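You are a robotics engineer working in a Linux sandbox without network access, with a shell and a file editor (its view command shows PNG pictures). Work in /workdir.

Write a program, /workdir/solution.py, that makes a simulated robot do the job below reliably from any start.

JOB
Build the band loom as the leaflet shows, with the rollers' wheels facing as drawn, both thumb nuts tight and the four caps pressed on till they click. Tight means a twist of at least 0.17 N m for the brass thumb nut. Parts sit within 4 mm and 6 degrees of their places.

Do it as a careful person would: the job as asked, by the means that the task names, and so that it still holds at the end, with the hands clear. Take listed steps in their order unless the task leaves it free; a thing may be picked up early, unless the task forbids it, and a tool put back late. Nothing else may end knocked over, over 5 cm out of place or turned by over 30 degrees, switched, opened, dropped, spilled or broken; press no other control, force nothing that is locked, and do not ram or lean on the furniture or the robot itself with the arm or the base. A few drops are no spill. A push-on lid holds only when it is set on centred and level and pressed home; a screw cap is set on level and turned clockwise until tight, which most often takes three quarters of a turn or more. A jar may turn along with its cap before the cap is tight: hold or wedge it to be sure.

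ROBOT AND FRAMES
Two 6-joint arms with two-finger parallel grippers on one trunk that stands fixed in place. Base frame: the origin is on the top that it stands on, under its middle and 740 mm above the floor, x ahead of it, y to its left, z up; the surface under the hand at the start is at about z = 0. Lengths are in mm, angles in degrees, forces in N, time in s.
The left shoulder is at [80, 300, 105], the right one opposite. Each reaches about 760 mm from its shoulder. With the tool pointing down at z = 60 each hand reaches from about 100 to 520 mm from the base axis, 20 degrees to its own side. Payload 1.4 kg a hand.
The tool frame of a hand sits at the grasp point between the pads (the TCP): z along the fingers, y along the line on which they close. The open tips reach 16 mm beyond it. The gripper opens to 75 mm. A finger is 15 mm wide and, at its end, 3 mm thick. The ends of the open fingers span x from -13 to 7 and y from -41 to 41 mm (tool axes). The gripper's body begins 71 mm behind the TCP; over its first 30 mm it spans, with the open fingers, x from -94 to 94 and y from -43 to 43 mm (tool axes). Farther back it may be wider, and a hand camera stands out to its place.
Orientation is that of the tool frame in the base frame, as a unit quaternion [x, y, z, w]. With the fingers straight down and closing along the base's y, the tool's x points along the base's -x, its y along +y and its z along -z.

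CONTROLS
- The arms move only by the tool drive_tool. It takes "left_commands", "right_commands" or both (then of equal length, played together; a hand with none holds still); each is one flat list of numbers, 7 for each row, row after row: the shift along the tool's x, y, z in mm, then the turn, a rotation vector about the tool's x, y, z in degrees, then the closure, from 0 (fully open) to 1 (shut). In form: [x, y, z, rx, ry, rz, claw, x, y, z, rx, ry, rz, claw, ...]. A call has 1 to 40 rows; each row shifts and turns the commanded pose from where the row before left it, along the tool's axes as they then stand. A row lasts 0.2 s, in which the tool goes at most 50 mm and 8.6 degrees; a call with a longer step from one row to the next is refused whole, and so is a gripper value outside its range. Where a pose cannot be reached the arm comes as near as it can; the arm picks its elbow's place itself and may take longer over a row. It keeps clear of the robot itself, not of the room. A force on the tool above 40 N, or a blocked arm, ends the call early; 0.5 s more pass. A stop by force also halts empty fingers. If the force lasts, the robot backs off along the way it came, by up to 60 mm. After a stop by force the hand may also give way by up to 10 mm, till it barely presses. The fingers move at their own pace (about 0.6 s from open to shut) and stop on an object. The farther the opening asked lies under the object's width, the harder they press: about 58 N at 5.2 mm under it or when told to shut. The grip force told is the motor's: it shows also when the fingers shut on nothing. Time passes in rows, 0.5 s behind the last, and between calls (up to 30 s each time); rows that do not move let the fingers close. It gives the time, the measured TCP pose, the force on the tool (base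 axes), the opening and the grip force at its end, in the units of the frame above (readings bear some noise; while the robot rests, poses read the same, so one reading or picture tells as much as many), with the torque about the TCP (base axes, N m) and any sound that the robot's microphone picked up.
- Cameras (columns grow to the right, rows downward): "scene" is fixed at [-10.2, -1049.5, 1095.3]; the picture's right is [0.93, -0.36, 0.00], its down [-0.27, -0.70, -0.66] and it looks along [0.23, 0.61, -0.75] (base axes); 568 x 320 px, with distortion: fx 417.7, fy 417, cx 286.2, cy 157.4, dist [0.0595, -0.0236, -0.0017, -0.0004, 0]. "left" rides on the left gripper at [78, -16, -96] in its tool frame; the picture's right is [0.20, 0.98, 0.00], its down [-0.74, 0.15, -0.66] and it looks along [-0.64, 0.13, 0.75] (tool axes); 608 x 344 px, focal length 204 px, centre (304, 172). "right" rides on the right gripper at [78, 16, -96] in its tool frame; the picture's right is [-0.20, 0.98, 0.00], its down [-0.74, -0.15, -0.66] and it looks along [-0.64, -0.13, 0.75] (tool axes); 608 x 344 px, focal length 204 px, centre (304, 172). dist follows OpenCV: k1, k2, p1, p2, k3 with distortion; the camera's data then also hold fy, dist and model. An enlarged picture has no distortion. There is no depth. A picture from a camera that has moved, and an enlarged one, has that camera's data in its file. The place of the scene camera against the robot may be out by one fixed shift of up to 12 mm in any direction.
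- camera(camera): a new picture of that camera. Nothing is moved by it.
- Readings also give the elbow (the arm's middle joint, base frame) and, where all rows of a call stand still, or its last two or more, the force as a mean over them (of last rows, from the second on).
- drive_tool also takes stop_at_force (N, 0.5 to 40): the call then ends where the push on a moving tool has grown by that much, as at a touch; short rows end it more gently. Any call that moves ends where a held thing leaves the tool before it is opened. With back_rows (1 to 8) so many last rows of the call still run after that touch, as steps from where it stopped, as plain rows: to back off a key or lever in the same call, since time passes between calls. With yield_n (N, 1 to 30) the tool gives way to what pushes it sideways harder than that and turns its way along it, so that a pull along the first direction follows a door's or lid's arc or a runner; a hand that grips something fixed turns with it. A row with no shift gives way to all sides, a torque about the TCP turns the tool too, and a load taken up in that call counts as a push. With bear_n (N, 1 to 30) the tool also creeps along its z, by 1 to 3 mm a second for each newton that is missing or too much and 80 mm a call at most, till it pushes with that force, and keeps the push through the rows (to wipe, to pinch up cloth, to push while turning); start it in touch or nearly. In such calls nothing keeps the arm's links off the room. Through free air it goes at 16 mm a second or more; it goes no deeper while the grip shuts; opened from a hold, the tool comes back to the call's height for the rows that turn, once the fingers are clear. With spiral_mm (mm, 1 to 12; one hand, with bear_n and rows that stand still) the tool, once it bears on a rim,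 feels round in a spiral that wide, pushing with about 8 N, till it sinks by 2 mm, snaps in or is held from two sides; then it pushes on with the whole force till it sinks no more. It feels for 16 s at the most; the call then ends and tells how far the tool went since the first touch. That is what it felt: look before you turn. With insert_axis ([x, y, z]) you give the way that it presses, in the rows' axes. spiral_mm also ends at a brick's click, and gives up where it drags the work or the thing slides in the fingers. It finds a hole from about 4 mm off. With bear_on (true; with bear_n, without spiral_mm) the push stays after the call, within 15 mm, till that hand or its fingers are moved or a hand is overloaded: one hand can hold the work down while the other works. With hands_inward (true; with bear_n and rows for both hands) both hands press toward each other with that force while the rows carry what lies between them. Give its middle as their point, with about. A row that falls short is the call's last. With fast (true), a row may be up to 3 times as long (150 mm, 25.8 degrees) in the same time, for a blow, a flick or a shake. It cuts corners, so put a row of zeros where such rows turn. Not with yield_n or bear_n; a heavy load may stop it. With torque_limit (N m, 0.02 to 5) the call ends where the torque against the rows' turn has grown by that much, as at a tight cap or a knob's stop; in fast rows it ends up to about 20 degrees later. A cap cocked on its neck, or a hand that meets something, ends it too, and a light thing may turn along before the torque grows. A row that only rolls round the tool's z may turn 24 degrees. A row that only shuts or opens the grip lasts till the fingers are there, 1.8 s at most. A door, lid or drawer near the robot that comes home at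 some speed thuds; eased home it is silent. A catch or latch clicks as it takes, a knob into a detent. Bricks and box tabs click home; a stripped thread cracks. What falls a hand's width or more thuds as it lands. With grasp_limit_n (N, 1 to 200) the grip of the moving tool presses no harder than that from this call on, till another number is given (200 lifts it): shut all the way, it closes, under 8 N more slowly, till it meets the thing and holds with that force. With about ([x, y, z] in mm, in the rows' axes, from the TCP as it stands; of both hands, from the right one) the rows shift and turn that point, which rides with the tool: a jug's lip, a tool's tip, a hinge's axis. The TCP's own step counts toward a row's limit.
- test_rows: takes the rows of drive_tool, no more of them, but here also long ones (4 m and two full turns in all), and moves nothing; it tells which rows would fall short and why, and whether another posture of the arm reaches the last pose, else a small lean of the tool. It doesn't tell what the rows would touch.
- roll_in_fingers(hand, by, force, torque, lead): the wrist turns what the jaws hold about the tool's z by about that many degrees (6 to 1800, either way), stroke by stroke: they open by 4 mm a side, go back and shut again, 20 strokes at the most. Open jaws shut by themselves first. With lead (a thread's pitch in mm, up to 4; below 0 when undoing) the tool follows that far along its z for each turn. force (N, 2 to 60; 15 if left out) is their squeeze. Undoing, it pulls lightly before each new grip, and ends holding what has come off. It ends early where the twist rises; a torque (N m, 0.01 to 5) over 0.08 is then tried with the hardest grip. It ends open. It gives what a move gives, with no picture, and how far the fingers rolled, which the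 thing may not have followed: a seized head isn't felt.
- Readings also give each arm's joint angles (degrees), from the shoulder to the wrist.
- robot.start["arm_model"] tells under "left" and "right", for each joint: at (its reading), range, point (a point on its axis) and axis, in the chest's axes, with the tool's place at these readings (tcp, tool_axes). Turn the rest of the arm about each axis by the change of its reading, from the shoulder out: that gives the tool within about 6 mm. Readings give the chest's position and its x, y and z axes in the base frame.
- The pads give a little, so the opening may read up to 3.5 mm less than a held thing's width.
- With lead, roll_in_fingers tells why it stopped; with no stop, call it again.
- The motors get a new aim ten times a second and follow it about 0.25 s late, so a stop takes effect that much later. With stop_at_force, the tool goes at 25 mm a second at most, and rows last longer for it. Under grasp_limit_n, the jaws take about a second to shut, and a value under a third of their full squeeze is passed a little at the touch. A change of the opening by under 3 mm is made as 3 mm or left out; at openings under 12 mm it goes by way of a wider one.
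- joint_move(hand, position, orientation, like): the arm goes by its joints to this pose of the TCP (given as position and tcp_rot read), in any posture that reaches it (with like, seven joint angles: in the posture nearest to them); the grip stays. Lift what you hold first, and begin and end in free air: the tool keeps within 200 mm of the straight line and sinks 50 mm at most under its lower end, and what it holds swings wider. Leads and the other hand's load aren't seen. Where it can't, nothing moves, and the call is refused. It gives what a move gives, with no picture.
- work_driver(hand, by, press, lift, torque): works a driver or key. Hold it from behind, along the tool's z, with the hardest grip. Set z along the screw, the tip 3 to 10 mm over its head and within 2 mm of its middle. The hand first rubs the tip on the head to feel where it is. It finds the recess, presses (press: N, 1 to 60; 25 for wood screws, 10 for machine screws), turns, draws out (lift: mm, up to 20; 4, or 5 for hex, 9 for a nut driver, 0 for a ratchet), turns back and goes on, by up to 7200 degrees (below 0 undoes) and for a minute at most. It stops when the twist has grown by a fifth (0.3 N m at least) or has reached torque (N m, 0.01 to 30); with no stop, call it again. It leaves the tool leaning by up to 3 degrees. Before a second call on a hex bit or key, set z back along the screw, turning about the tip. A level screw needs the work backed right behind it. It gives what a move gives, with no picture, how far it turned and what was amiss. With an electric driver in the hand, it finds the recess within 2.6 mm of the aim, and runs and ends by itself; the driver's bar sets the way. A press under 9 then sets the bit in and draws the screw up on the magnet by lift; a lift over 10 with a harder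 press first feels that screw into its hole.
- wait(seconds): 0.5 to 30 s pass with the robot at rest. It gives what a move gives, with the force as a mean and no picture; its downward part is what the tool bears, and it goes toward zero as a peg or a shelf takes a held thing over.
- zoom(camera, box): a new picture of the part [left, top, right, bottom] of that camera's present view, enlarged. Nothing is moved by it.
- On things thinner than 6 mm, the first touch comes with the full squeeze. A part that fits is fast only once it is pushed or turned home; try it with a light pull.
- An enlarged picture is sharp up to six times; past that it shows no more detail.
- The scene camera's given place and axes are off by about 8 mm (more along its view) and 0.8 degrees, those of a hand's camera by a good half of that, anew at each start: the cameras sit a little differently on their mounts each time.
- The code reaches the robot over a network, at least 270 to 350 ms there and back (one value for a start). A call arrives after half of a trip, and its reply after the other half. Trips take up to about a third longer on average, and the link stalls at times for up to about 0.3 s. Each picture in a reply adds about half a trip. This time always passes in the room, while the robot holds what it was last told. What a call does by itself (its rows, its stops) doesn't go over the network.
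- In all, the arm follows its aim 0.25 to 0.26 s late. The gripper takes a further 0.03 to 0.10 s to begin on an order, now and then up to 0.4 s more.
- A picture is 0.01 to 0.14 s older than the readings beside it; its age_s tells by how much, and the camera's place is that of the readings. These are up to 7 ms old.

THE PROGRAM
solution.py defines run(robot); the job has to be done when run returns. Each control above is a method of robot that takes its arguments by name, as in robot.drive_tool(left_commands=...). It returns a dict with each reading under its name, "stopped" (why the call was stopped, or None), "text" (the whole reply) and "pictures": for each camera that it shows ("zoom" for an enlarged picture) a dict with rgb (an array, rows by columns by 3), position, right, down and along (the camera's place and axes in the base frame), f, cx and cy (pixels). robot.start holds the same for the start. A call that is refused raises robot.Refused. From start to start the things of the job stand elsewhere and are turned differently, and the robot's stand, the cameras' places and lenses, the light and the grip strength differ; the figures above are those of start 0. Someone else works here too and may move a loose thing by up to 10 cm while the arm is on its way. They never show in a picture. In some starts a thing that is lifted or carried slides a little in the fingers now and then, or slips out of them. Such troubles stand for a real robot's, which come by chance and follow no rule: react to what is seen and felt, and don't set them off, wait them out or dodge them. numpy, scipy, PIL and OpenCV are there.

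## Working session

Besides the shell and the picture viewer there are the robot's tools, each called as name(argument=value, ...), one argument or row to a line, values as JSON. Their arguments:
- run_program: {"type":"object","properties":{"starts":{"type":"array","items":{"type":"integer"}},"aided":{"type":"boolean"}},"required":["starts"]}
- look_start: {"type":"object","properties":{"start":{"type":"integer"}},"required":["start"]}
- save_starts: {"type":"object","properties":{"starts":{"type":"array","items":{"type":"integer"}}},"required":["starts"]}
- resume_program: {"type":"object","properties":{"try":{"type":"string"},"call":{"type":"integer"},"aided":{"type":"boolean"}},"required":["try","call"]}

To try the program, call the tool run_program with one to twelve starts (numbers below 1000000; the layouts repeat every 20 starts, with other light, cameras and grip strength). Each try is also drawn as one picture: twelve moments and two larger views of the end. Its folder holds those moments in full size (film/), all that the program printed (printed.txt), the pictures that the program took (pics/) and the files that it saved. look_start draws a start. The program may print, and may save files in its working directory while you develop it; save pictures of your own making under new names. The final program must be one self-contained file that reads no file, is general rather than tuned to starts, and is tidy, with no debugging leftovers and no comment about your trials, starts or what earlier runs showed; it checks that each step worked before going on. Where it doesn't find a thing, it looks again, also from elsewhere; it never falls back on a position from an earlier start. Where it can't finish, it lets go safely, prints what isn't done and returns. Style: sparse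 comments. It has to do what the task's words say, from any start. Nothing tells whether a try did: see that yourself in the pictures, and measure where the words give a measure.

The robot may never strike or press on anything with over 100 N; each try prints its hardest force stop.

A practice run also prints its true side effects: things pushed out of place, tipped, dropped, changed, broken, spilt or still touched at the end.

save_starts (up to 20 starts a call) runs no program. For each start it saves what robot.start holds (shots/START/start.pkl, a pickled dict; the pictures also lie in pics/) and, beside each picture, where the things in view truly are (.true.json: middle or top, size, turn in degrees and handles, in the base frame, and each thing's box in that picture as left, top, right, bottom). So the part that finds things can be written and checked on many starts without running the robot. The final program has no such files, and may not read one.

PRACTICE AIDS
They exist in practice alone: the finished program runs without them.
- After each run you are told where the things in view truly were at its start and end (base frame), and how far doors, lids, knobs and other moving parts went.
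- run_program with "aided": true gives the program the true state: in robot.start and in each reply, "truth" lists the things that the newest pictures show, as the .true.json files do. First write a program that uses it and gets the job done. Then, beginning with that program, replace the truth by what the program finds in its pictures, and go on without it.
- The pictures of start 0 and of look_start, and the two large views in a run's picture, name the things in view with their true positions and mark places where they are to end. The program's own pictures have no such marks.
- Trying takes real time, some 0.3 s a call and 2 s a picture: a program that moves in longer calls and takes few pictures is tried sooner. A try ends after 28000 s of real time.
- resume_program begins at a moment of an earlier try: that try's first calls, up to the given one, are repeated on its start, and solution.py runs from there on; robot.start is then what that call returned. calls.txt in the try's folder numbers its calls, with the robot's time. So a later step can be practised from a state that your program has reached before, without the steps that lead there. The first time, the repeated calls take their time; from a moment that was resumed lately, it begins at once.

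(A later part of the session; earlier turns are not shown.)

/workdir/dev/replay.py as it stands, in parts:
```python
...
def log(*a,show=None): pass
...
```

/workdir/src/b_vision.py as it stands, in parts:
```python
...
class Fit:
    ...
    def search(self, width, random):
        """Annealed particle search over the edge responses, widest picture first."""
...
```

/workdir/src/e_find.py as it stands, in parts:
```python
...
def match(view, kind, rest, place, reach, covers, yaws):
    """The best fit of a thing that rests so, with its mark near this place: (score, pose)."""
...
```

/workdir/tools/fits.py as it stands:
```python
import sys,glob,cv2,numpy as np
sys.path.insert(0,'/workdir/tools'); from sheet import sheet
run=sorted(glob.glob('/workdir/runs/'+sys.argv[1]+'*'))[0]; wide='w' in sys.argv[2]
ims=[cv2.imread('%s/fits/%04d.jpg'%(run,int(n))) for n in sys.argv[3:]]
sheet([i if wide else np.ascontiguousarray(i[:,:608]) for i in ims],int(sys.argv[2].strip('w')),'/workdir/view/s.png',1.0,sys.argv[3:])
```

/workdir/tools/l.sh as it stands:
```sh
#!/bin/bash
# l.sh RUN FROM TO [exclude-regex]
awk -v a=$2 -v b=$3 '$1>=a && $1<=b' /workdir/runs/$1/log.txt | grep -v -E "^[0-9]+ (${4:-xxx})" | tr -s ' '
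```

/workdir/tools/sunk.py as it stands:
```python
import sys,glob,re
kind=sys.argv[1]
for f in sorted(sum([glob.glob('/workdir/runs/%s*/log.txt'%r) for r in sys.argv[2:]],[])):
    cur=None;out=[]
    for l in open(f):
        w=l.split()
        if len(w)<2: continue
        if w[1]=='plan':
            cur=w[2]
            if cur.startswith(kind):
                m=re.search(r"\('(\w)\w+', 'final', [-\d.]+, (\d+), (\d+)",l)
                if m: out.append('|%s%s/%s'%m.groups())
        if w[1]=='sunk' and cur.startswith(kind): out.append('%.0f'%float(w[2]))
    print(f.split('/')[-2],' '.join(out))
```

View /workdir/view/s1.png

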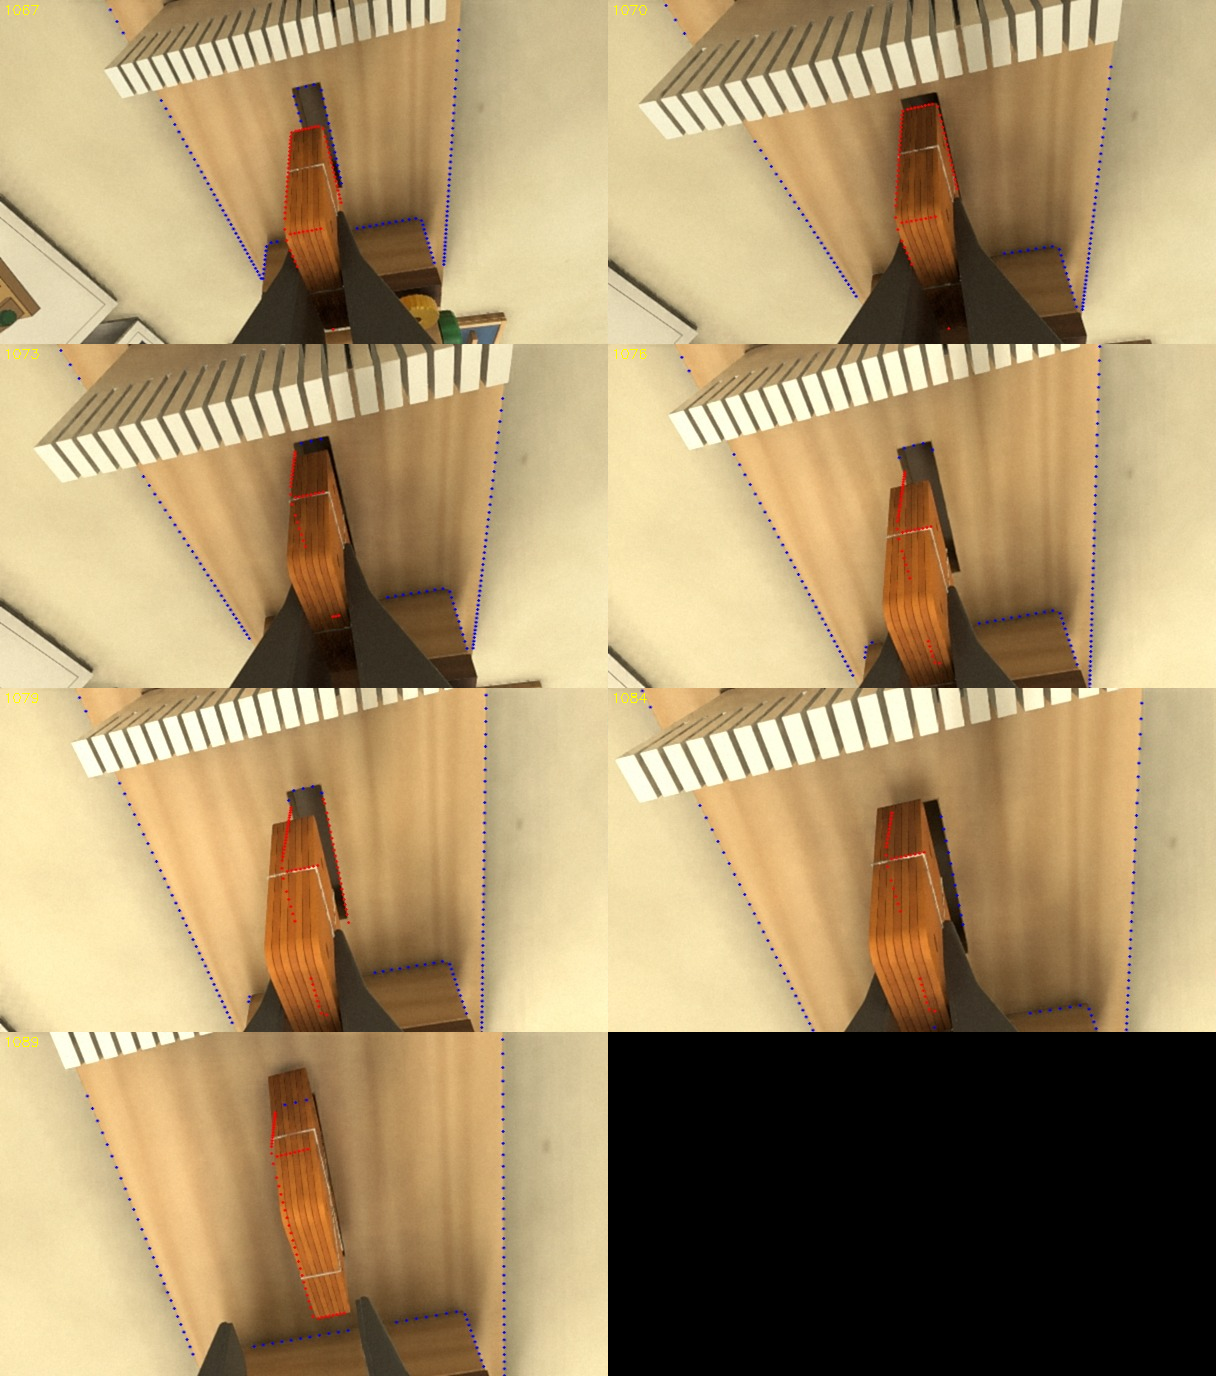

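View /workdir/view/s.png

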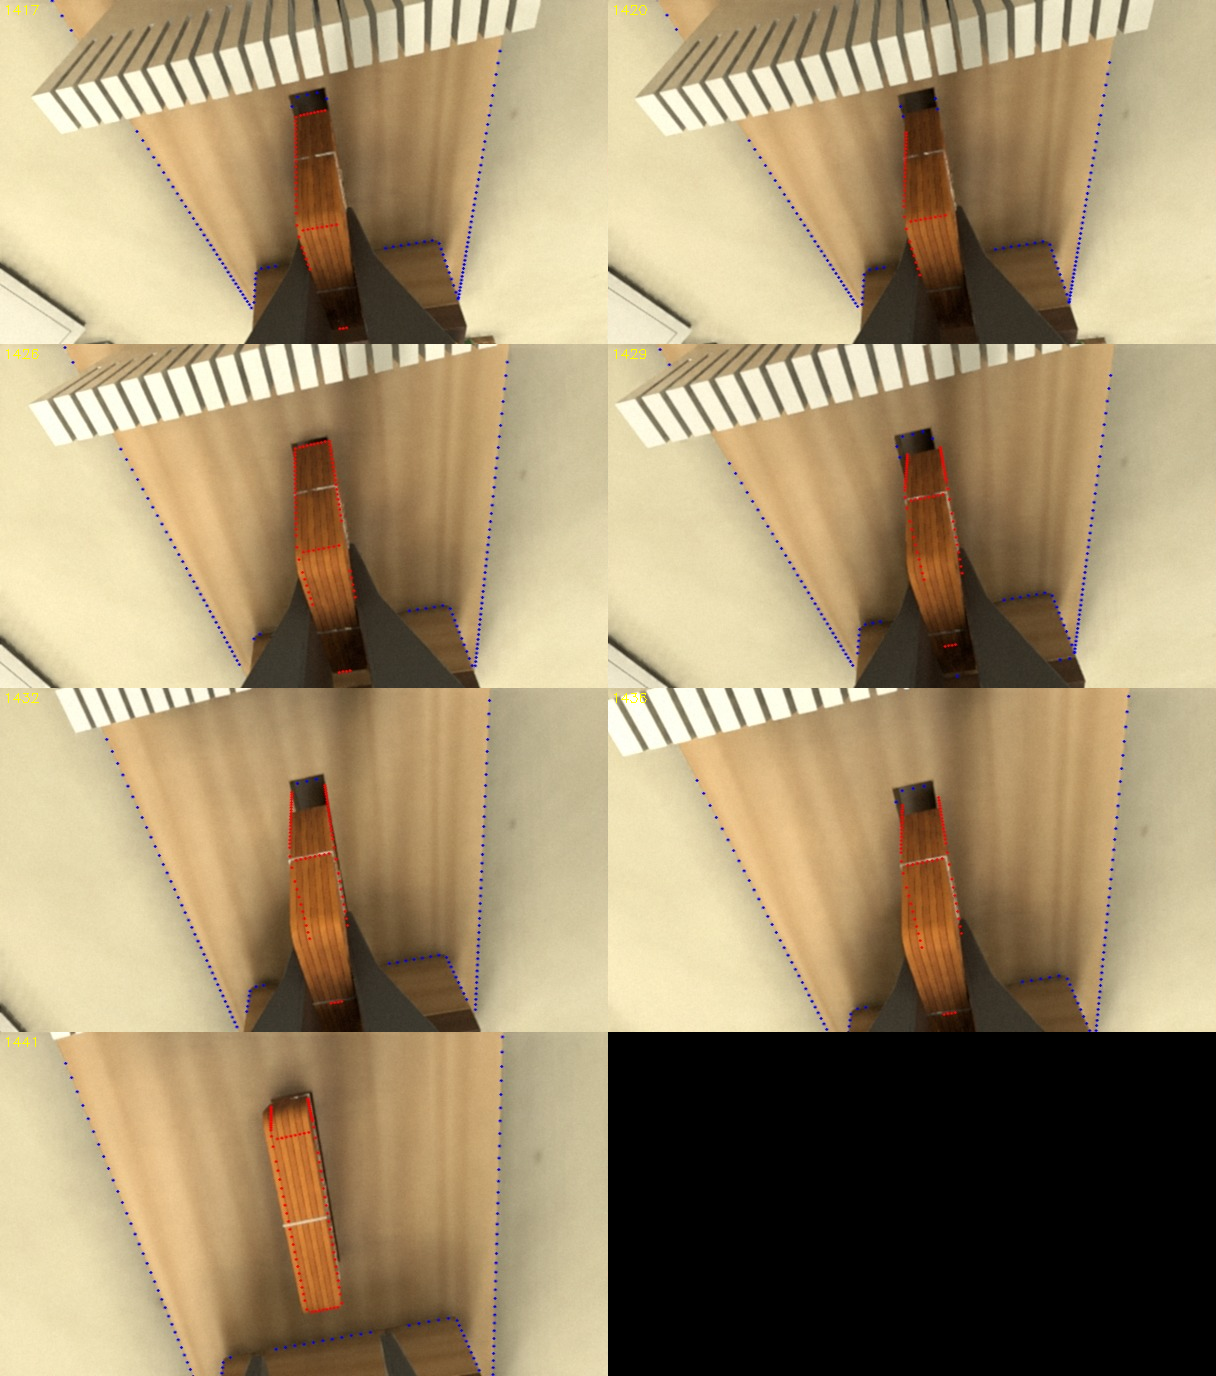

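```bash
cd /workdir && cat > /tmp/t.py <<'EOF'
import glob,re,collections,numpy as np
D=collections.defaultdict(list)
for f in sorted(glob.glob('runs/03[345]_start*/log.txt')):
    for l in open(f):
        m=re.match(r'(\d+) fitted (.*?) ([\d.]+) (\d+) \[(.*)\]',l)
        if m: D[m[2],f[5:8]].append((float(m[3]),int(m[4]),f[14:-8],m[1]))
for k in sorted(D):
    v=sorted(D[k]); s=[x[0] for x in v]; print(k,len(v),np.percentile(s,(10,50)).round(2),'count',np.percentile([x[1] for x in v],(0,50)),v[:4])
EOF
python3 /tmp/t.py; cat dev/t42.py dev/t43.py; sed -n 1,60p dev/replay.py
```

```text
('bar', '033') 12 [0.91 0.95] count [63.  71.5] [(0.9, 68, '3', '192'), (0.91, 64, '12', '124'), (0.93, 120, '15', '118'), (0.94, 68, '19', '116')]
('bar', '034') 12 [0.92 0.94] count [65.  74.5] [(0.91, 81, '6', '149'), (0.92, 65, '11', '206'), (0.92, 119, '5', '124'), (0.93, 122, '23', '194')]
('bar', '035') 12 [0.87 0.93] count [64.  89.5] [(0.83, 121, '26', '146'), (0.87, 75, '24', '123'), (0.91, 64, '39', '121'), (0.92, 103, '38', '172')]
('cap', '033') 46 [0.98 1.  ] count [60. 61.] [(0.82, 71, '3', '1070'), (0.92, 75, '15', '1375'), (0.94, 69, '2', '968'), (0.97, 101, '18', '1217')]
('cap', '034') 48 [0.96 1.  ] count [46. 61.] [(0.86, 101, '4', '1740'), (0.87, 101, '23', '896'), (0.88, 104, '23', '935'), (0.92, 89, '14', '955')]
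('cap', '035') 48 [0.97 1.  ] count [35. 61.] [(0.87, 100, '22', '1229'), (0.95, 88, '43', '967'), (0.95, 100, '22', '1189'), (0.97, 75, '32', '804')]
('card pack', '033') 11 [0.93 0.96] count [42. 57.] [(0.91, 56, '17', '1166'), (0.93, 57, '1', '1188'), (0.95, 57, '18', '1441'), (0.95, 57, '7', '1224')]
('card pack', '034') 12 [0.92 0.98] count [43.  46.5] [(0.86, 44, '9', '1061'), (0.92, 49, '14', '1114'), (0.93, 58, '16', '1324'), (0.95, 43, '8', '1312')]
('card pack', '035') 12 [0.78 0.93] count [51. 64.] [(0.67, 52, '43', '1089'), (0.77, 86, '22', '1441'), (0.91, 67, '27', '1547'), (0.92, 51, '31', '1588')]
('comb', '033') 10 [0.92 0.97] count [25.  74.5] [(0.9, 86, '1', '1102'), (0.92, 76, '3', '1120'), (0.92, 85, '17', '1045'), (0.94, 78, '2', '1107')]
('comb', '034') 12 [0.91 0.98] count [25.  62.5] [(0.88, 84, '0', '1027'), (0.91, 79, '4', '1901'), (0.92, 79, '16', '1280'), (0.92, 84, '10', '950')]
('comb', '035') 12 [0.87 1.  ] count [41.  74.5] [(0.83, 41, '31', '1549'), (0.87, 87, '24', '1250'), (0.9, 97, '43', '1013'), (0.93, 88, '21', '1090')]
('green roller', '033') 12 [0.82 0.83] count [103.  127.5] [(0.79, 103, '18', '1092'), (0.82, 124, '3', '872'), (0.82, 125, '0', '1310'), (0.83, 111, '12', '768')]
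('green roller', '034') 12 [0.81 0.84] count [110. 125.] [(0.79, 112, '14', '792'), (0.81, 124, '0', '707'), (0.82, 120, '9', '750'), (0.82, 126, '16', '850')]
('green roller', '035') 12 [0.8  0.83] count [ 98.  126.5] [(0.79, 98, '38', '1254'), (0.8, 113, '31', '1219'), (0.81, 111, '32', '727'), (0.82, 122, '39', '785')]
('nut', '033') 293 [0.97 1.  ] count [67. 70.] [(0.94, 69, '7', '373'), (0.94, 69, '7', '384'), (0.94, 70, '19', '247'), (0.94, 71, '19', '168')]
('nut', '034') 291 [0.97 1.  ] count [69. 71.] [(0.93, 72, '0', '175'), (0.96, 70, '5', '236'), (0.96, 70, '5', '247'), (0.96, 70, '5', '267')]
('nut', '035') 289 [0.97 1.  ] count [69. 71.] [(0.96, 69, '24', '448'), (0.96, 69, '32', '357'), (0.96, 70, '24', '274'), (0.96, 71, '24', '245')]
('post', '033') 48 [0.92 0.97] count [ 58. 100.] [(0.89, 93, '7', '679'), (0.89, 102, '0', '947'), (0.92, 83, '0', '1225'), (0.92, 89, '15', '570')]
('post', '034') 48 [0.9  0.96] count [55. 92.] [(0.85, 103, '8', '655'), (0.87, 102, '8', '608'), (0.88, 68, '5', '562'), (0.89, 83, '4', '1344')]
('post', '035') 48 [0.9  0.97] count [ 86. 126.] [(0.83, 135, '39', '704'), (0.85, 147, '36', '543'), (0.89, 91, '27', '1144'), (0.89, 111, '22', '625')]
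('red roller', '033') 12 [0.8  0.82] count [144. 145.] [(0.79, 144, '4', '971'), (0.8, 145, '7', '930'), (0.8, 146, '12', '809'), (0.8, 147, '6', '872')]
('red roller', '034') 12 [0.8  0.82] count [143.  144.5] [(0.77, 147, '14', '832'), (0.8, 144, '6', '871'), (0.81, 144, '23', '784'), (0.81, 144, '5', '805')]
('red roller', '035') 12 [0.79 0.83] count [138. 144.] [(0.78, 146, '21', '811'), (0.79, 145, '31', '1261'), (0.8, 138, '26', '904'), (0.8, 142, '39', '827')]
exec(open('/workdir/dev/replay.py').read())
import glob
np.set_printoptions(precision=1,suppress=True,linewidth=200)
kind=sys.argv[1]; data=[]
for d in sorted(glob.glob('/workdir/runs/'+sys.argv[2]+'_start*')):
    run=d.split('/')[-1]; lines=[l.split() for l in open(d+'/log.txt')]
    for done in [int(w[0]) for w in lines if w[1:3]==['DONE',kind]]:
        sunk=[int(w[0]) for w in lines if len(w)>1 and w[1]=='sunk' and int(w[0])<done][-1]
        plan=[w for w in lines if w[1:3]==['plan',kind] and int(w[0])<done][-1]
        loads=[int(w[0]) for w in lines if len(w)>1 and w[1]=='load' and int(plan[0])<int(w[0])<sunk]
        w=state(run+'/c%d'%done); part=w.step.part
        goal=part.goal; part.goal=None; part.lost=True
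        v=view_at(run,w,sunk); h=v.hand; h.load=part; h.in_tool=inv(h.tool)@w.base@goal
        bf=w.fit_base(v,w.base,4,1.2); G=bf.pose@goal; h.load=None
        vs=[view_at(run,w,n) for n in (loads[0],loads[1],loads[-1])]
        data.append((run,plan[-2],G,h.mount,[(x.pictures,x.gripper) for x in vs],bf.score))
    _L.clear()
pickle.dump(data[::max(1,len(data)//16)],open('/tmp/%s.pkl'%kind,'wb')); print(len(data))
exec(open('/workdir/dev/replay.py').read())
np.set_printoptions(precision=1,suppress=True,linewidth=220)
kind=sys.argv[1]; data=pickle.load(open('/tmp/%s.pkl'%kind,'rb'))
def make(least):
    orig=Shape.__init__
    def init(self,step=3.0,rounding=0.0,l=1): orig(self,step,rounding,least)
    Shape.__init__=init; s={'comb':comb_shape,'post':post_shape,'card':pack_shape}[kind](); Shape.__init__=orig; return s
ax={'comb':1,'post':0,'card':0}[kind]; low={'comb':-39.,'post':-46.,'card':-29.}[kind]
#,np.array([(m@G)[1,3] for _,_,G,m,_,_ in data]))
for k,margin,drops,cr in [(8,0.01,(4,8,12),0.05),(6,0.01,(4,8,12),0.05),(8,0.02,(4,8,12),0.05)]:
    CREASE[0]=cr
    shape=make(k); res=[]
    for run,tilt,G,mount,vs,sc in data:
      rng=np.random.default_rng(1)
      for slide in (0,3,6,10):
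        T=mount@G@pose(slide*Z); T=twist(rng.normal(size=6)*(1,0.2,1,0,1,0))@T
        for pics,grip in vs:
            hidden=lambda P: grip.hides(mount[:3,3],apply(mount,P),1.5)
            def ff(T,s): return Fit(pics,shape,inv(mount)@T,adjoint(inv(T))@np.diag([2.5*s,.5,2.5*s,.7,3*s,.7]),hidden)
            f=ff(T,0.6); o=max([ff(T,2.5)]+[ff(T@pose(-d*Z),0.8) for d in drops],key=lambda f:f.quality)
            f=o if o.quality>f.quality+margin and o.count>25 else f
            T=mount@f.pose
        d=inv(G)@f.pose
        foot=apply(d,np.array([0,0,low]))-(0,0,low); sg=-np.sign(inv(G)[ax,3])
        res.append(np.array([foot[1-ax],foot[ax]*sg,foot[2],f.score*10]))
    v=np.array(res); print(kind,k,margin,np.median(v,0),np.std(v,0),'>1.5:',(abs(v[:,1])>1.5).reshape(-1,4).mean(0).round(2).tolist(),'z>3',(abs(v[:,2])>3).reshape(-1,4).mean(0).round(2).tolist(),flush=True)
exec(open('/workdir/dev/rt.py').read())
sys.path.insert(0,'/workdir/tools'); from sheet import sheet
def log(*a,show=None): pass
built.log=log
def overlay(pic,shape,T,hidden=None,scale=1,im=None,col=(0,0,255)):
    if im is None: im=cv2.resize(np.ascontiguousarray(pic.rgb[:,:,::-1]).astype(np.uint8),None,fx=scale,fy=scale,interpolation=cv2.INTER_CUBIC)
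    e=shape.seen_from(inv(T)[:3,3]); P=apply(T,e[:,0]); ok=P[:,2]>10
    if hidden: ok&=~hidden(P)
    for u,v in (pic.project(P[ok])+0.5)*scale-0.5:
        if abs(u)<1e4 and abs(v)<1e4: cv2.circle(im,(int(round(u*16)),int(round(v*16))),14,col,-1,cv2.LINE_AA,4)
    return im
def state(path): return patch(pickle.load(open('/workdir/runs/'+path+'.pkl','rb'))[1])
_L={}
def calls(run):
    if run not in _L: _L[run]={n:(name,kw,r) for n,name,kw,r in devlog.load('/workdir/runs/'+run)}
    return _L[run]
def view_at(run,w,n):
    """view whose wide picture is call n"""
    L=calls(run); h=w.hands[L[n][1]['camera']=='right']; k=n
    while h.name+'_opening' not in L[k][2]: k-=1
    h.read(L[k][2]); h.way=np.zeros(6)
    data=[L[n-1][2]['pictures']['zoom']] if L[n-1][0]=='zoom' else []
    data.append(list(L[n][2]['pictures'].values())[0])
    return View(h,[Picture(d) for d in data])
```

```bash
cd /workdir && cat > tools/jumps.py <<'EOF'
import glob,re,collections,numpy as np,sys
for run in sys.argv[1:]:
  N=collections.Counter(); J=collections.defaultdict(list)
  for f in sorted(glob.glob('/workdir/runs/%s_start*/log.txt'%run)):
    kind=None; first=False
    for l in open(f):
        w=l.split()
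        if len(w)<2: continue
        if w[1]=='plan': kind=w[2]; first=True
        m=re.match(r'(\d+) load ([\d.]+) (\d+) \[(.*)\]',l)
        if m:
            v=np.array(m[4].split(),float); N[kind]+=1
            if np.hypot(v[0],v[2])>3.5 or abs(v[4])>5: J[kind].append('%s:%s%s(%.0f,%.0f,%.0f|%s,%s)'%(f.split('start')[1][:-8],m[1],'*'*first,v[0],v[2],v[4],m[2],m[3]))
            first=False
  for k in N: print(run,k,N[k],len(J[k]),' '.join(J[k]))
EOF
python3 tools/jumps.py 034 035
```

```text
034 bar 116 0 
034 nut 122 2 13:347*(1,-3,7|0.79,47) 13:355(-1,2,-6|0.95,44)
034 post 299 1 16:704(-4,5,-31|1.0,67)
034 green 62 0 
034 red 56 0 
034 cap 295 0 
034 comb 214 1 0:991*(7,13,-6|0.98,128)
034 card 79 0 
035 bar 110 0 
035 nut 139 1 24:179*(4,2,1|0.89,36)
035 post 281 4 26:681(-2,-4,1|1.0,78) 31:1085*(3,8,-3|1.0,76) 31:1145(-5,1,-5|1.0,47) 36:633*(8,-0,-2|0.96,101)
035 green 57 0 
035 red 53 0 
035 cap 375 2 35:1168(0,-2,-6|0.92,73) 35:1178(0,5,4|0.95,85)
035 comb 136 2 31:1522*(8,1,1|0.96,69) 38:1650*(-2,3,-0|0.97,97)
035 card 97 14 21:1142*(-3,10,0|0.95,60) 21:1147(1,-5,1|0.92,59) 21:1150(1,4,1|0.97,61) 21:1164(-0,-4,-2|0.96,28) 22:1420(0,-4,-9|1.0,39) 22:1429(5,11,-10|0.94,64) 22:1432(-1,5,5|0.94,70) 26:1400*(-3,2,4|0.98,52) 27:1493(-2,8,1|0.96,49) 35:1292(11,16,-18|0.93,28) 36:1125(9,24,-6|0.96,25) 39:1216(-0,-1,-6|0.94,18) 43:1073(3,27,-5|0.97,30) 43:1076(-6,11,-3|0.9,40)
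```

```bash
cd /workdir && python3 tools/sunk.py post 034 035 | cut -c1-330; python3 tools/sunk.py comb 034 035 | cut -c1-330;  python3 tools/sunk.py bar 034 035 | cut -c1-330; python3 tools/sunk.py cap 035 | cut -c1-330
```

```text
034_start0 |l16/12 0 |l8/12 0 |r16/12 0 |r16/12 0
034_start10 |l16/12 -0 |l8/12 0 |r8/12 -0 |r8/12 -0
034_start11 |l8/12 -0 |l8/12 -0 |r24/12 17 17 17 17 -0 |l40/12 17 -0
034_start13 |l8/12 -0 |l8/12 0 |r24/12 -0 |r32/12 -1
034_start14 |l16/12 -0 |l0/12 1 |r32/12 1 |l32/12 17 17 -0
034_start16 |l0/12 0 |l0/12 1 |r16/12 17 17 17 17 17 17 |r0/12 0 |r16/12 1
034_start23 |l16/12 1 |l8/12 1 |r8/12 -0 |r16/12 -0
034_start4 |l16/12 -0 |l8/12 0 |r16/12 -0 |r0/12 0
034_start5 |l0/12 -1 |l0/12 0 |l32/12 16 17 -0 |l16/12 0
034_start6 |l8/12 -0 |l8/12 0 |r24/12 -0 |l40/12 1
034_start8 |l8/12 -0 |r16/12 -0 |r8/12 -1 |r0/12 -0
034_start9 |l8/12 -0 |l0/12 0 |r24/12 -1 |l40/12 -1
035_start21 |l8/12 -0 |l8/12 0 |r16/12 -0 |r16/12 -0
035_start22 |l16/12 -0 |l8/12 0 |r8/12 -1 |r16/12 0
035_start24 |l16/12 -0 |l8/12 17 0 |r16/12 -0 |r24/12 0
035_start26 |l8/12 -0 |l8/12 17 0 |r24/12 17 17 17 17 1 |l40/12 17 -0
035_start27 |l8/12 -0 |r24/12 -0 |r8/12 -1 |r8/12 -0
035_start31 |l8/12 -0 |l8/12 0 |r24/12 -0 |l40/12 17 17 0
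035_start32 |l8/12 -0 |l8/12 -0 |r24/12 -0 |l40/12 17 -1
035_start35 |l0/12 -0 |l0/12 17 1 |r8/12 -0 |r8/12 -0
035_start36 |l0/12 -0 |l0/12 1 |r16/12 -0 |r16/12 -0
035_start38 |l16/12 -0 |l0/12 1 |r0/12 -0 |l32/12 0
035_start39 |l24/12 7 -0 |l8/12 0 |r8/12 -1 |r16/12 -0
035_start43 |l16/12 -0 |l8/12 0 |r8/12 -0 |r16/12 -0
034_start0 |r40/8 17 17 0
034_start10 |r24/8 0
034_start11 |l48/8 17 17 17 17 17 17 17 17 17 17 17 17 17 17 17 17 17 4
034_start13 |l48/8 14 -0
034_start14 |l24/8 0
034_start16 |r40/8 16 17 16 17 16 17 17 17 17 0
034_start23 |r32/8 17 0
034_start4 |r40/8 16 15 16 16 17 16 15 15 15 16 16 16 16 16 16 15 16 -1
034_start5 |l16/8 0
034_start6 |l48/8 17 17 17 17 17 17 17 17 17 17 17 17 17 |r0/8 1
034_start8 |r16/8 1
034_start9 |l48/8 15 -0
035_start21 |r40/8 -0
035_start22 |r32/8 0
035_start24 |r40/8 16 1
035_start26 |r48/8 17 17 17 17 17 16 16 17 17 17 17 17 17 17 17 17 17 17 17 17 16 |r0/8 2
035_start27 |r24/8 1
035_start31 |l48/8 0
035_start32 |l48/8 10 17 17 17 16 17 17 2
035_start35 |r8/8 2
035_start36 |r40/8 0
035_start38 |l32/8 -0
035_start39 |r32/8 11 0
035_start43 |r32/8 -0
034_start0 |r8/22 -0
034_start10 |r1/22 1
034_start11 |r17/22 8 8 8 8 8 9 9 8 8 -1
034_start13 |r8/22 9 8 -0
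034_start14 |r9/22 8 9 9 9 9 9 9 9 9 21 20 -1
034_start16 |r0/22 0
034_start23 |r8/22 -0
034_start4 |r8/22 0
034_start5 |r24/22 -0
034_start6 |r8/22 |r8/22 -0
034_start8 |r0/22 -0
034_start9 |r8/22 6 -0
035_start21 |r8/22 -0
035_start22 |r49/22 9 9 9 9 9 9 9 9 0
035_start24 |r9/22 -1
035_start26 |r8/22 9 9 9 0
035_start27 |r0/22 9 0
035_start31 |r16/22 8 7 -1
035_start32 |r40/22 -1
035_start35 |r8/22 8 8 8 8 8 0
035_start36 |r0/22 -0
035_start38 |r16/22 8 8 7 8 8 8 -1
035_start39 |r8/22 -1
035_start43 |r8/22 -0
035_start21 |r24/22 5 |l8/22 -0 |r16/22 2 |r16/22 1
035_start22 |r16/32 1 1 1 1 1 2 2 1 1 5 1 1 2 2 1 1 6 |r8/22 2 |r16/22 6 4 |r0/22 2 |r8/22 6 2 3 6 1
035_start24 |l32/22 8 7 8 8 8 8 8 5 |l24/22 6 5 |r0/22 6 2 2 |r0/22 0
035_start26 |l17/22 6 6 2 |l8/22 4 |r0/22 1 |r8/22 1
035_start27 |r16/22 4 |r8/22 2 1 |r0/22 1 |r0/22 -0
035_start31 |r25/22 5 |r16/22 4 |r24/22 2 |r8/22 2 5
035_start32 |r24/22 5 |l8/22 1 |r16/22 1 |r8/22 1
035_start35 |r8/22 2 |r8/22 1 |r8/22 2 |r16/32 |l40/22 8 |r0/22 1
035_start36 |r16/22 6 3 |r8/22 1 |r9/32 |r0/22 1 |r16/22 4
035_start38 |l24/22 6 5 |r16/22 4 |r17/22 2 |r8/22 2 6 2 5 6 6 2 6 2
035_start39 |l32/22 5 |r8/22 1 1 5 5 2 |r16/22 2 |r0/22 1
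035_start43 |r16/22 2 |r16/22 4 |r0/22 2 3 |r7/22 4
```

```bash
cd /workdir && n=$(grep "DONE red" runs/035_start22/log.txt | cut -d' ' -f1); tools/l.sh 035_start22 $n 1125 "sight|steer" | cut -c1-150 | awk 'NR<62 || NR>205' | head -110
```

```text
784 fitted red roller 0.86 144 [134.98 -1.19 65.58 -1.48 -0. 0.05]
784 DONE red roller
784 plan cap [490. -76. 9.] ('right', 'final', -3.1, 16, 32)
788 part cap 1.0 110 1.0 [ 0.67 0.12 -1.16 -1.01 -0.03 -0.99]
792 part cap 1.0 110 1.0 [-0.08 0.16 -0.48 -0.29 -0.01 -0.08]
798 settled (np.float64(2.3635116099229165), np.float64(0.16152533871597632))
799 shut 30.9 [ 1.41 0.98 0.89 -0.31 0.33 0.03]
802 load 1.0 87 [ 1.23 0.28 -1.65 -0.09 1.21 0.11]
807 load 0.98 84 [-0.44 -0.06 0.51 -0.04 0.47 -0.01]
807 off [-0.09 -0.75 31.14 -0.7 -0.2 -0.09]
810 load 0.99 84 [ 0.12 0.03 -0.14 0.02 0.2 0.01]
810 off [-0.02 -1.88 8.56 -0.97 -0.61 -0.06]
813 load 0.98 84 [-0.1 -0.01 0.14 -0.05 -0.02 -0.01]
813 off [-0.17 -0.36 15.6 -0.12 -0.1 0.03]
814 sink 15.6 4.49 0.26 [2.9 3.5 2.5]
815 sink 4.49 0.62 0.26 [3.2 3.6 4.8]
817 load 0.95 84 [ 0.03 -0.08 -0.03 -0.01 0.02 -0. ]
817 off [-0.08 -0.26 1.16 0.17 0.14 0.06]
817 sunk 1.16 [0. 0. 0.] [-0.25 0.08 0. ] [0. 0. 0.]
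818 press 11 [-0.6 0.3 10.1] False
819 press 14 [-1. -0.5 11.9] False
820 press 17 [ 0.5 0.6 17.2] False
821 press 20 [-2.8 -1.4 17.6] False
822 press 23 [-2.2 -2.3 20.5] False
823 press 8 [-2.5 -1.8 7. ] False
826 load 0.98 84 [-0.01 0.06 -0.05 0. 0.02 0.01]
826 off [-0.78 -0.48 4.86 -0.2 0.17 0.11]
829 load 0.94 84 [ 0.01 -0.03 -0.03 0.01 0.03 -0.01]
829 off [ 0.1 1.06 1.56 -0.14 0.08 0.28]
830 sink 1.55 0.65 0.49 [2.2 2.4 5. ]
832 load 0.95 84 [ 0.04 0.02 -0. -0.02 0. 0.01]
832 off [-0.11 1.13 1.43 -0.05 0.2 0.24]
832 sunk 1.43 [ 1. -0.2 0. ] [1.13 0.11 0. ] [ 0.1 -0.03 0. ]
833 press 11 [-2. -2.5 9.3] False
834 press 14 [-1.6 -0.4 13. ] False
835 press 17 [-0.9 -0.8 15.2] False
836 press 20 [-2.6 -0.9 17.1] False
837 press 23 [-1.9 -2.2 20.6] False
838 press 26 [ 0.1 -1.1 22.7] False
839 press 8 [ 0.1 -1.3 7. ] False
842 load 0.96 84 [-0.03 -0.04 -0.04 0.01 0.03 -0.02]
842 off [ 0.17 -0.98 2.65 -0.5 -0.16 -0.23]
843 sink 2.65 0.93 0.69 [4.8 3. 3.5]
845 load 0.95 84 [ 0.03 -0.01 -0.01 -0. 0.02 -0. ]
845 off [ 0.02 -0.45 1.25 0.1 0.1 -0.04]
845 sunk 1.25 [-1. 0.2 0. ] [-0.45 -0.02 0. ] [ 0.03 -0.15 0. ]
846 press 11 [-1.4 -1.4 9.3] False
847 press 14 [-2. -1. 11.8] False
848 press 17 [-0.5 1.1 16.3] False
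849 press 20 [-2.5 -1.8 16.9] False
850 press 23 [-1.8 -2. 19.8] False
851 press 26 [ 1.4 1.2 24. ] False
852 press 29 [ 0.9 1.4 26.1] False
853 press 8 [0.6 0.4 8.2] False
856 load 0.98 84 [-0.04 0.04 -0.04 -0. 0.22 -0. ]
856 off [ 0.46 0.18 5.45 0.05 -0.29 -0.01]
859 load 0.99 84 [-0.01 0. -0. -0.01 0.01 -0.03]
859 off [ 0.95 -1.95 4.31 0.08 -0.28 0.09]
860 sink 4.31 -0.12 0.4 [1.3 1.9 3.6]
862 load 0.96 84 [ 0.01 -0.05 -0.03 -0.04 0.02 0.01]
862 off [ 0.02 -1.17 0.84 0.21 0.01 0.1 ]
1011 load 0.97 72 [-0.09 0.02 0.1 -0.05 -0.05 -0. ]
1011 off [ 1.67 3.36 8.7 0.22 0.08 -0.13]
1012 sink 8.69 1.1 0.47 [0.6 1.8 4.5]
1014 load 0.93 84 [ 0.04 -0.06 -0.04 0.02 0.05 -0.03]
1014 off [ 0.19 2.03 1.72 0.06 0.15 -0.08]
1014 sunk 1.71 [2.2 0.2 0. ] [ 2.04 -0.18 0. ] [ 0.26 -0.57 0. ]
1015 press 11 [ 1.5 1.8 13. ] False
1016 press 14 [-0.6 -0.1 14.2] False
1017 press 17 [ 1.2 1. 17.8] False
1018 press 20 [ 0.5 0.6 19.5] False
1019 press 23 [-1.3 -1.2 20.4] False
1020 press 26 [-1. -0.7 25.3] False
1021 press 29 [-2.5 -0.8 24.4] False
1022 press 32 [-1.4 0. 28.2] False
1023 press 35 [ 1.6 0.6 33.4] False
1024 press 8 [-1.4 -1.1 7.2] False
1027 load 0.93 84 [ 0.02 0.01 -0.05 -0.02 0.05 0. ]
1027 off [-0.71 0.52 2.95 -0.3 0.02 -0.03]
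1028 sink 2.95 1.64 2.07 [2.9 2.8 3.3]
1030 load 0.94 84 [ 0.01 0. -0.05 0.01 0.05 -0. ]
1030 off [-0.26 1.43 2.13 0.59 0.37 -0.08]
1030 sunk 2.12 [ 0.6 -1.4 0. ] [1.44 0.26 0. ] [ 0.27 -0.3 0. ]
1031 press 11 [-2. -2.3 9.1] False
1032 press 14 [-2.8 -2.2 12.3] False
1033 press 17 [ 0.9 0.4 18.8] False
1034 press 20 [-0.8 -1.2 18.5] False
1035 press 23 [-1.4 -1.9 20.8] False
1036 press 26 [-0.1 -0.7 22.8] False
1037 press 29 [ 0.7 0.3 26.7] False
1038 press 32 [-2.3 -0.4 28. ] False
1039 press 35 [-2.2 -2. 29.5] False
1040 press 8 [-2.8 -2.5 5.1] False
1043 load 0.95 84 [ 0.06 0.01 -0.16 -0. 0.28 -0.02]
1043 off [ 0.21 0.24 6.45 -0.2 -0.04 -0.47]
1044 sink 6.45 1.18 0.75 [2.3 2.2 3.1]
1046 load 0.95 84 [ 0.02 0.01 -0.01 -0.01 -0.02 0.01]
1046 off [-0.4 -0.59 1.47 0.24 -0.02 -0.32]
1046 sunk 1.47 [-1.8 1. 0. ] [-0.6 0.4 0. ] [-0.12 -0.91 0. ]
1047 press 11 [-2.8 -2. 9.6] False
1048 press 14 [-2.4 -1.4 12.1] False
1049 press 17 [ 0.3 -0.3 16.1] False
1050 press 20 [ 0.7 0.3 20.3] False
1051 press 23 [-1.2 -1. 21.9] False
1052 press 26 [-0.8 0.6 22.8] False
1053 press 29 [-0.9 0.2 26.6] False
1054 press 32 [-0.9 -0.3 27.4] False
1055 press 35 [-1. -0.3 30.5] False
1056 press 8 [0.9 0.5 8.8] False
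1059 load 0.93 84 [ 0.02 0.02 -0.09 0.01 0.09 -0.01]
```

```bash
cd /workdir && python3 tools/fits.py 035_start22 2 807 817 832 1046; grep -E "plan cap|TROUBLE|DONE cap|down" runs/035_start22/log.txt | cut -c1-140; for r in 033 034 035; do python3 tools/sunk.py cap $r | grep -o "[0-9]*_start[0-9]*\|[rl][0-9]*/32[ 0-9-]*" | tr '\n' ' '; echo; done
```

```text
784 plan cap [490. -76.   9.] ('right', 'final', -3.1, 16, 32)
1081 TROUBLE the cap does not go in
1093 down -1.42
1098 plan cap [150.   1.   9.] ('right', 'final', 2.0, 8, 22)
1146 DONE cap
1146 plan cap [ 445. -156.    9.] ('right', 'final', 3.6, 16, 22)
1189 DONE cap
1189 plan cap [ 462. -248.    9.] ('right', 'final', 4.7, 0, 22)
1229 DONE cap
1229 plan cap [ 485. -337.    9.] ('right', 'final', 3.4, 8, 22)
1315 DONE cap
1382 down -3.47
033_start0 r16/32  r16/32 1 033_start1 033_start12 033_start15 r16/32  033_start17 033_start18 033_start19 033_start2 r16/32 2  033_start3 033_start4 033_start6 033_start7 
034_start0 r16/32 2  034_start10 r0/32 1  034_start11 034_start13 034_start14 034_start16 r8/32  034_start23 034_start4 034_start5 l8/32  034_start6 034_start8 034_start9 
035_start21 035_start22 r16/32 1 1 1 1 1 2 2 1 1 5 1 1 2 2 1 1 6  035_start24 035_start26 035_start27 035_start31 035_start32 035_start35 r16/32  035_start36 r9/32  035_start38 035_start39 035_start43 
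```

View /workdir/view/s.png

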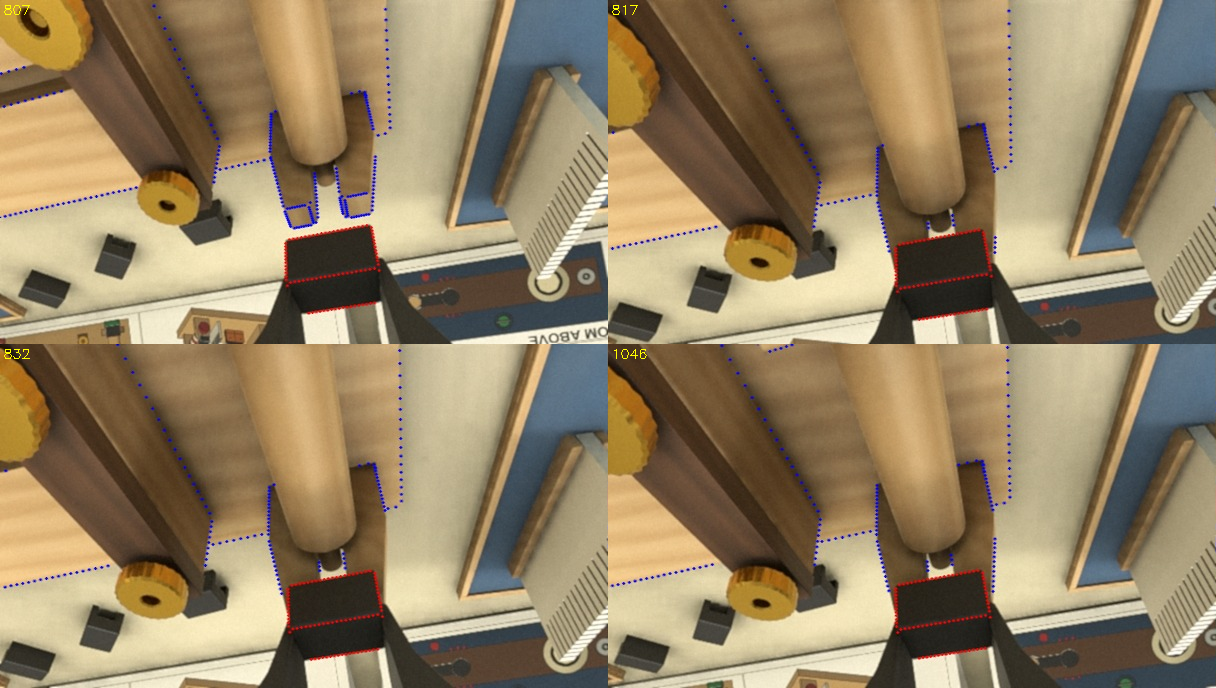

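```bash
cd /workdir && cat > tools/press.py <<'EOF'
import glob,re,collections,numpy as np,sys
np.set_printoptions(precision=1,suppress=True)
E=[]
for run in sys.argv[1:]:
  for f in sorted(glob.glob('/workdir/runs/%s_start*/log.txt'%run)):
    cur=None
    for l in open(f):
        w=l.split()
        if len(w)<2: continue
        if w[1]=='plan': g=re.search(r"\('(\w).*, (\d+), (\d+)\)",l); g=g and (g[1],int(g[2]),int(g[3]))
        if w[1]=='off': off=np.array(re.search(r'\[(.*)\]',l)[1].split(),float)
        if w[1]=='press':
            if w[2]=='11': cur=[f.split('runs/')[1][:-8].replace('_start','/'),w[0],g,off,0,False,0]; E.append(cur)
            if int(w[2])>8: cur[4]=int(w[2]); cur[6]=float(re.search(r'\[(.*)\]',l)[1].split()[2])
            cur[5]|=w[-1]=='True'
ok=[e for e in E if e[5]]; print(len(ok),'clicks; force',np.percentile([e[4] for e in ok],(10,50,75,90,100)),'abs off',np.percentile([abs(e[3]) for e in ok],(50,90,100),axis=0).round(1).tolist())
for e in E:
    if not e[5] and e[2][2]==22 or e[5] and e[4]>23: print(*e)
EOF
python3 tools/press.py 033 034 035
```

```text
142 clicks; force [14. 17. 20. 20. 35.] abs off [[0.6, 0.2, 1.8, 0.4, 0.3, 0.1], [1.5, 0.6, 4.8, 0.9, 0.8, 0.4], [2.3, 1.6, 5.5, 1.3, 3.9, 1.0]]
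033/0 1466 ('l', 16, 22) [-0.9 -0.   4.4 -0.4  0.5 -0.1] 23 False 21.8
033/0 1479 ('l', 16, 22) [ 0.2  0.1  3.2 -0.3  0.5 -0. ] 26 False 23.9
033/0 1492 ('l', 16, 22) [-0.5 -0.2  3.9 -0.4  0.3  0. ] 26 True 20.9
034/0 857 ('l', 16, 22) [ 0.7 -0.1  1.3 -0.4  0.2  0.1] 23 False 19.5
034/11 1557 ('r', 8, 22) [ 1.  -0.1  4.8  0.5  0.1  0. ] 23 False 20.6
034/13 1024 ('r', 8, 22) [-0.9  0.3  1.1 -0.3 -0.1  0.2] 23 False 21.3
034/8 863 ('r', 8, 22) [-0.5  0.9  3.7 -0.3 -0.3  0.4] 23 False 22.5
034/8 960 ('r', 8, 22) [ 0.7 -0.2  1.6 -0.8 -0.   0.1] 23 False 21.4
034/8 972 ('r', 8, 22) [ 0.1  0.4  1.8 -1.1 -0.3  0. ] 26 False 24.0
034/8 985 ('r', 8, 22) [ 0.8 -0.2  1.6 -0.2 -0.5  0.1] 29 False 25.6
034/8 999 ('r', 8, 22) [-0.1 -0.4  4.5 -0.5 -0.9 -0.2] 32 False 31.0
034/8 1014 ('r', 8, 22) [-2.7  0.2  5.5 -0.8  0.4  0. ] 35 False 36.6
034/8 1034 ('r', 8, 22) [ 2.1 -0.7  4.4 -0.8  0.4  0.2] 35 False 34.5
034/8 1050 ('r', 8, 22) [ 0.5  0.1  0.9 -0.8  0.1 -0.1] 35 False 32.1
034/8 1066 ('r', 8, 22) [-0.9 -0.3  4.3 -0.4 -0.1 -0.2] 35 False 32.4
034/8 1082 ('r', 8, 22) [ 0.3  0.3  1.1 -1.   0.5  0.2] 35 False 30.1
034/8 1098 ('r', 8, 22) [-1.5  0.2  3.5 -0.9  0.1 -0.1] 35 False 31.3
034/8 1114 ('r', 8, 22) [ 1.2 -0.1  1.7 -0.9  1.  -0.6] 35 False 31.9
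034/8 1130 ('r', 8, 22) [ 0.9 -0.4  1.4 -0.5  0.1 -0.3] 35 False 32.8
034/8 1152 ('r', 8, 22) [-2.2  0.3  5.4 -2.   1.2 -0.3] 35 False 38.6
034/8 1169 ('r', 8, 22) [ 0.8 -0.3  1.4 -0.3 -0.1 -0.3] 35 True 32.9
035/22 1270 ('r', 8, 22) [-1.9  0.1  1.9 -0.5  0.1 -0.2] 23 False 20.9
035/22 1282 ('r', 8, 22) [-1.8 -0.1  2.7 -0.8  0.6 -0.4] 26 False 22.4
035/24 1126 ('r', 0, 22) [-4.2  0.1  5.6 -0.8 -0.4 -0.1] 23 False 22.5
035/24 1138 ('r', 0, 22) [ 1.1 -0.5  1.6 -0.8 -0.5  0.2] 26 False 22.0
035/24 1151 ('r', 0, 22) [ 1.3 -0.1  2.3 -0.6 -0.2  0.2] 29 True 24.2
035/27 1315 ('r', 8, 22) [ 1.  -0.1  2.   0.3  0.3 -0.2] 23 False 20.9
035/27 1327 ('r', 8, 22) [ 0.9 -0.2  1.3  0.1  0.1 -0.1] 26 True 23.2
035/31 1477 ('r', 8, 22) [ 1.   0.3  1.9  1.2 -0.  -0.4] 23 False 20.2
035/31 1492 ('r', 8, 22) [-0.3  0.1  5.   0.3 -0.3  0.1] 26 True 22.6
035/38 1513 ('r', 8, 22) [-1.4  0.4  1.7 -0.5 -0.5 -0.4] 23 False 22.4
035/38 1538 ('r', 8, 22) [-1.4  0.4  2.2 -0.1  0.2 -0.2] 26 False 23.1
035/38 1554 ('r', 8, 22) [-0.1 -0.   5.1 -0.1  0.4 -0.2] 29 False 26.5
035/38 1588 ('r', 8, 22) [-1.4  0.3  1.9 -0.3  0.3 -0.6] 32 False 28.9
035/38 1619 ('r', 8, 22) [-1.5  0.   2.2 -0.4 -0.1 -0.5] 35 True 30.4
035/39 902 ('r', 8, 22) [-0.9  0.1  1.3 -0.8  0.2 -0.5] 23 False 21.4
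035/39 914 ('r', 8, 22) [-0.6 -0.1  1.3 -0.4  0.3  0. ] 26 False 25.3
035/39 927 ('r', 8, 22) [ 1.6 -0.4  5.  -0.3 -0.5  0. ] 29 False 27.0
035/39 942 ('r', 8, 22) [ 2.1 -0.1  5.2 -0.6 -1.   0.2] 32 False 30.5
035/39 958 ('r', 8, 22) [-1.   0.5  1.7 -0.4 -0.2  0.6] 35 True 32.0
035/43 914 ('r', 0, 22) [ 0.8 -0.7  1.9 -0.5 -0.3  0.1] 23 False 21.6
```

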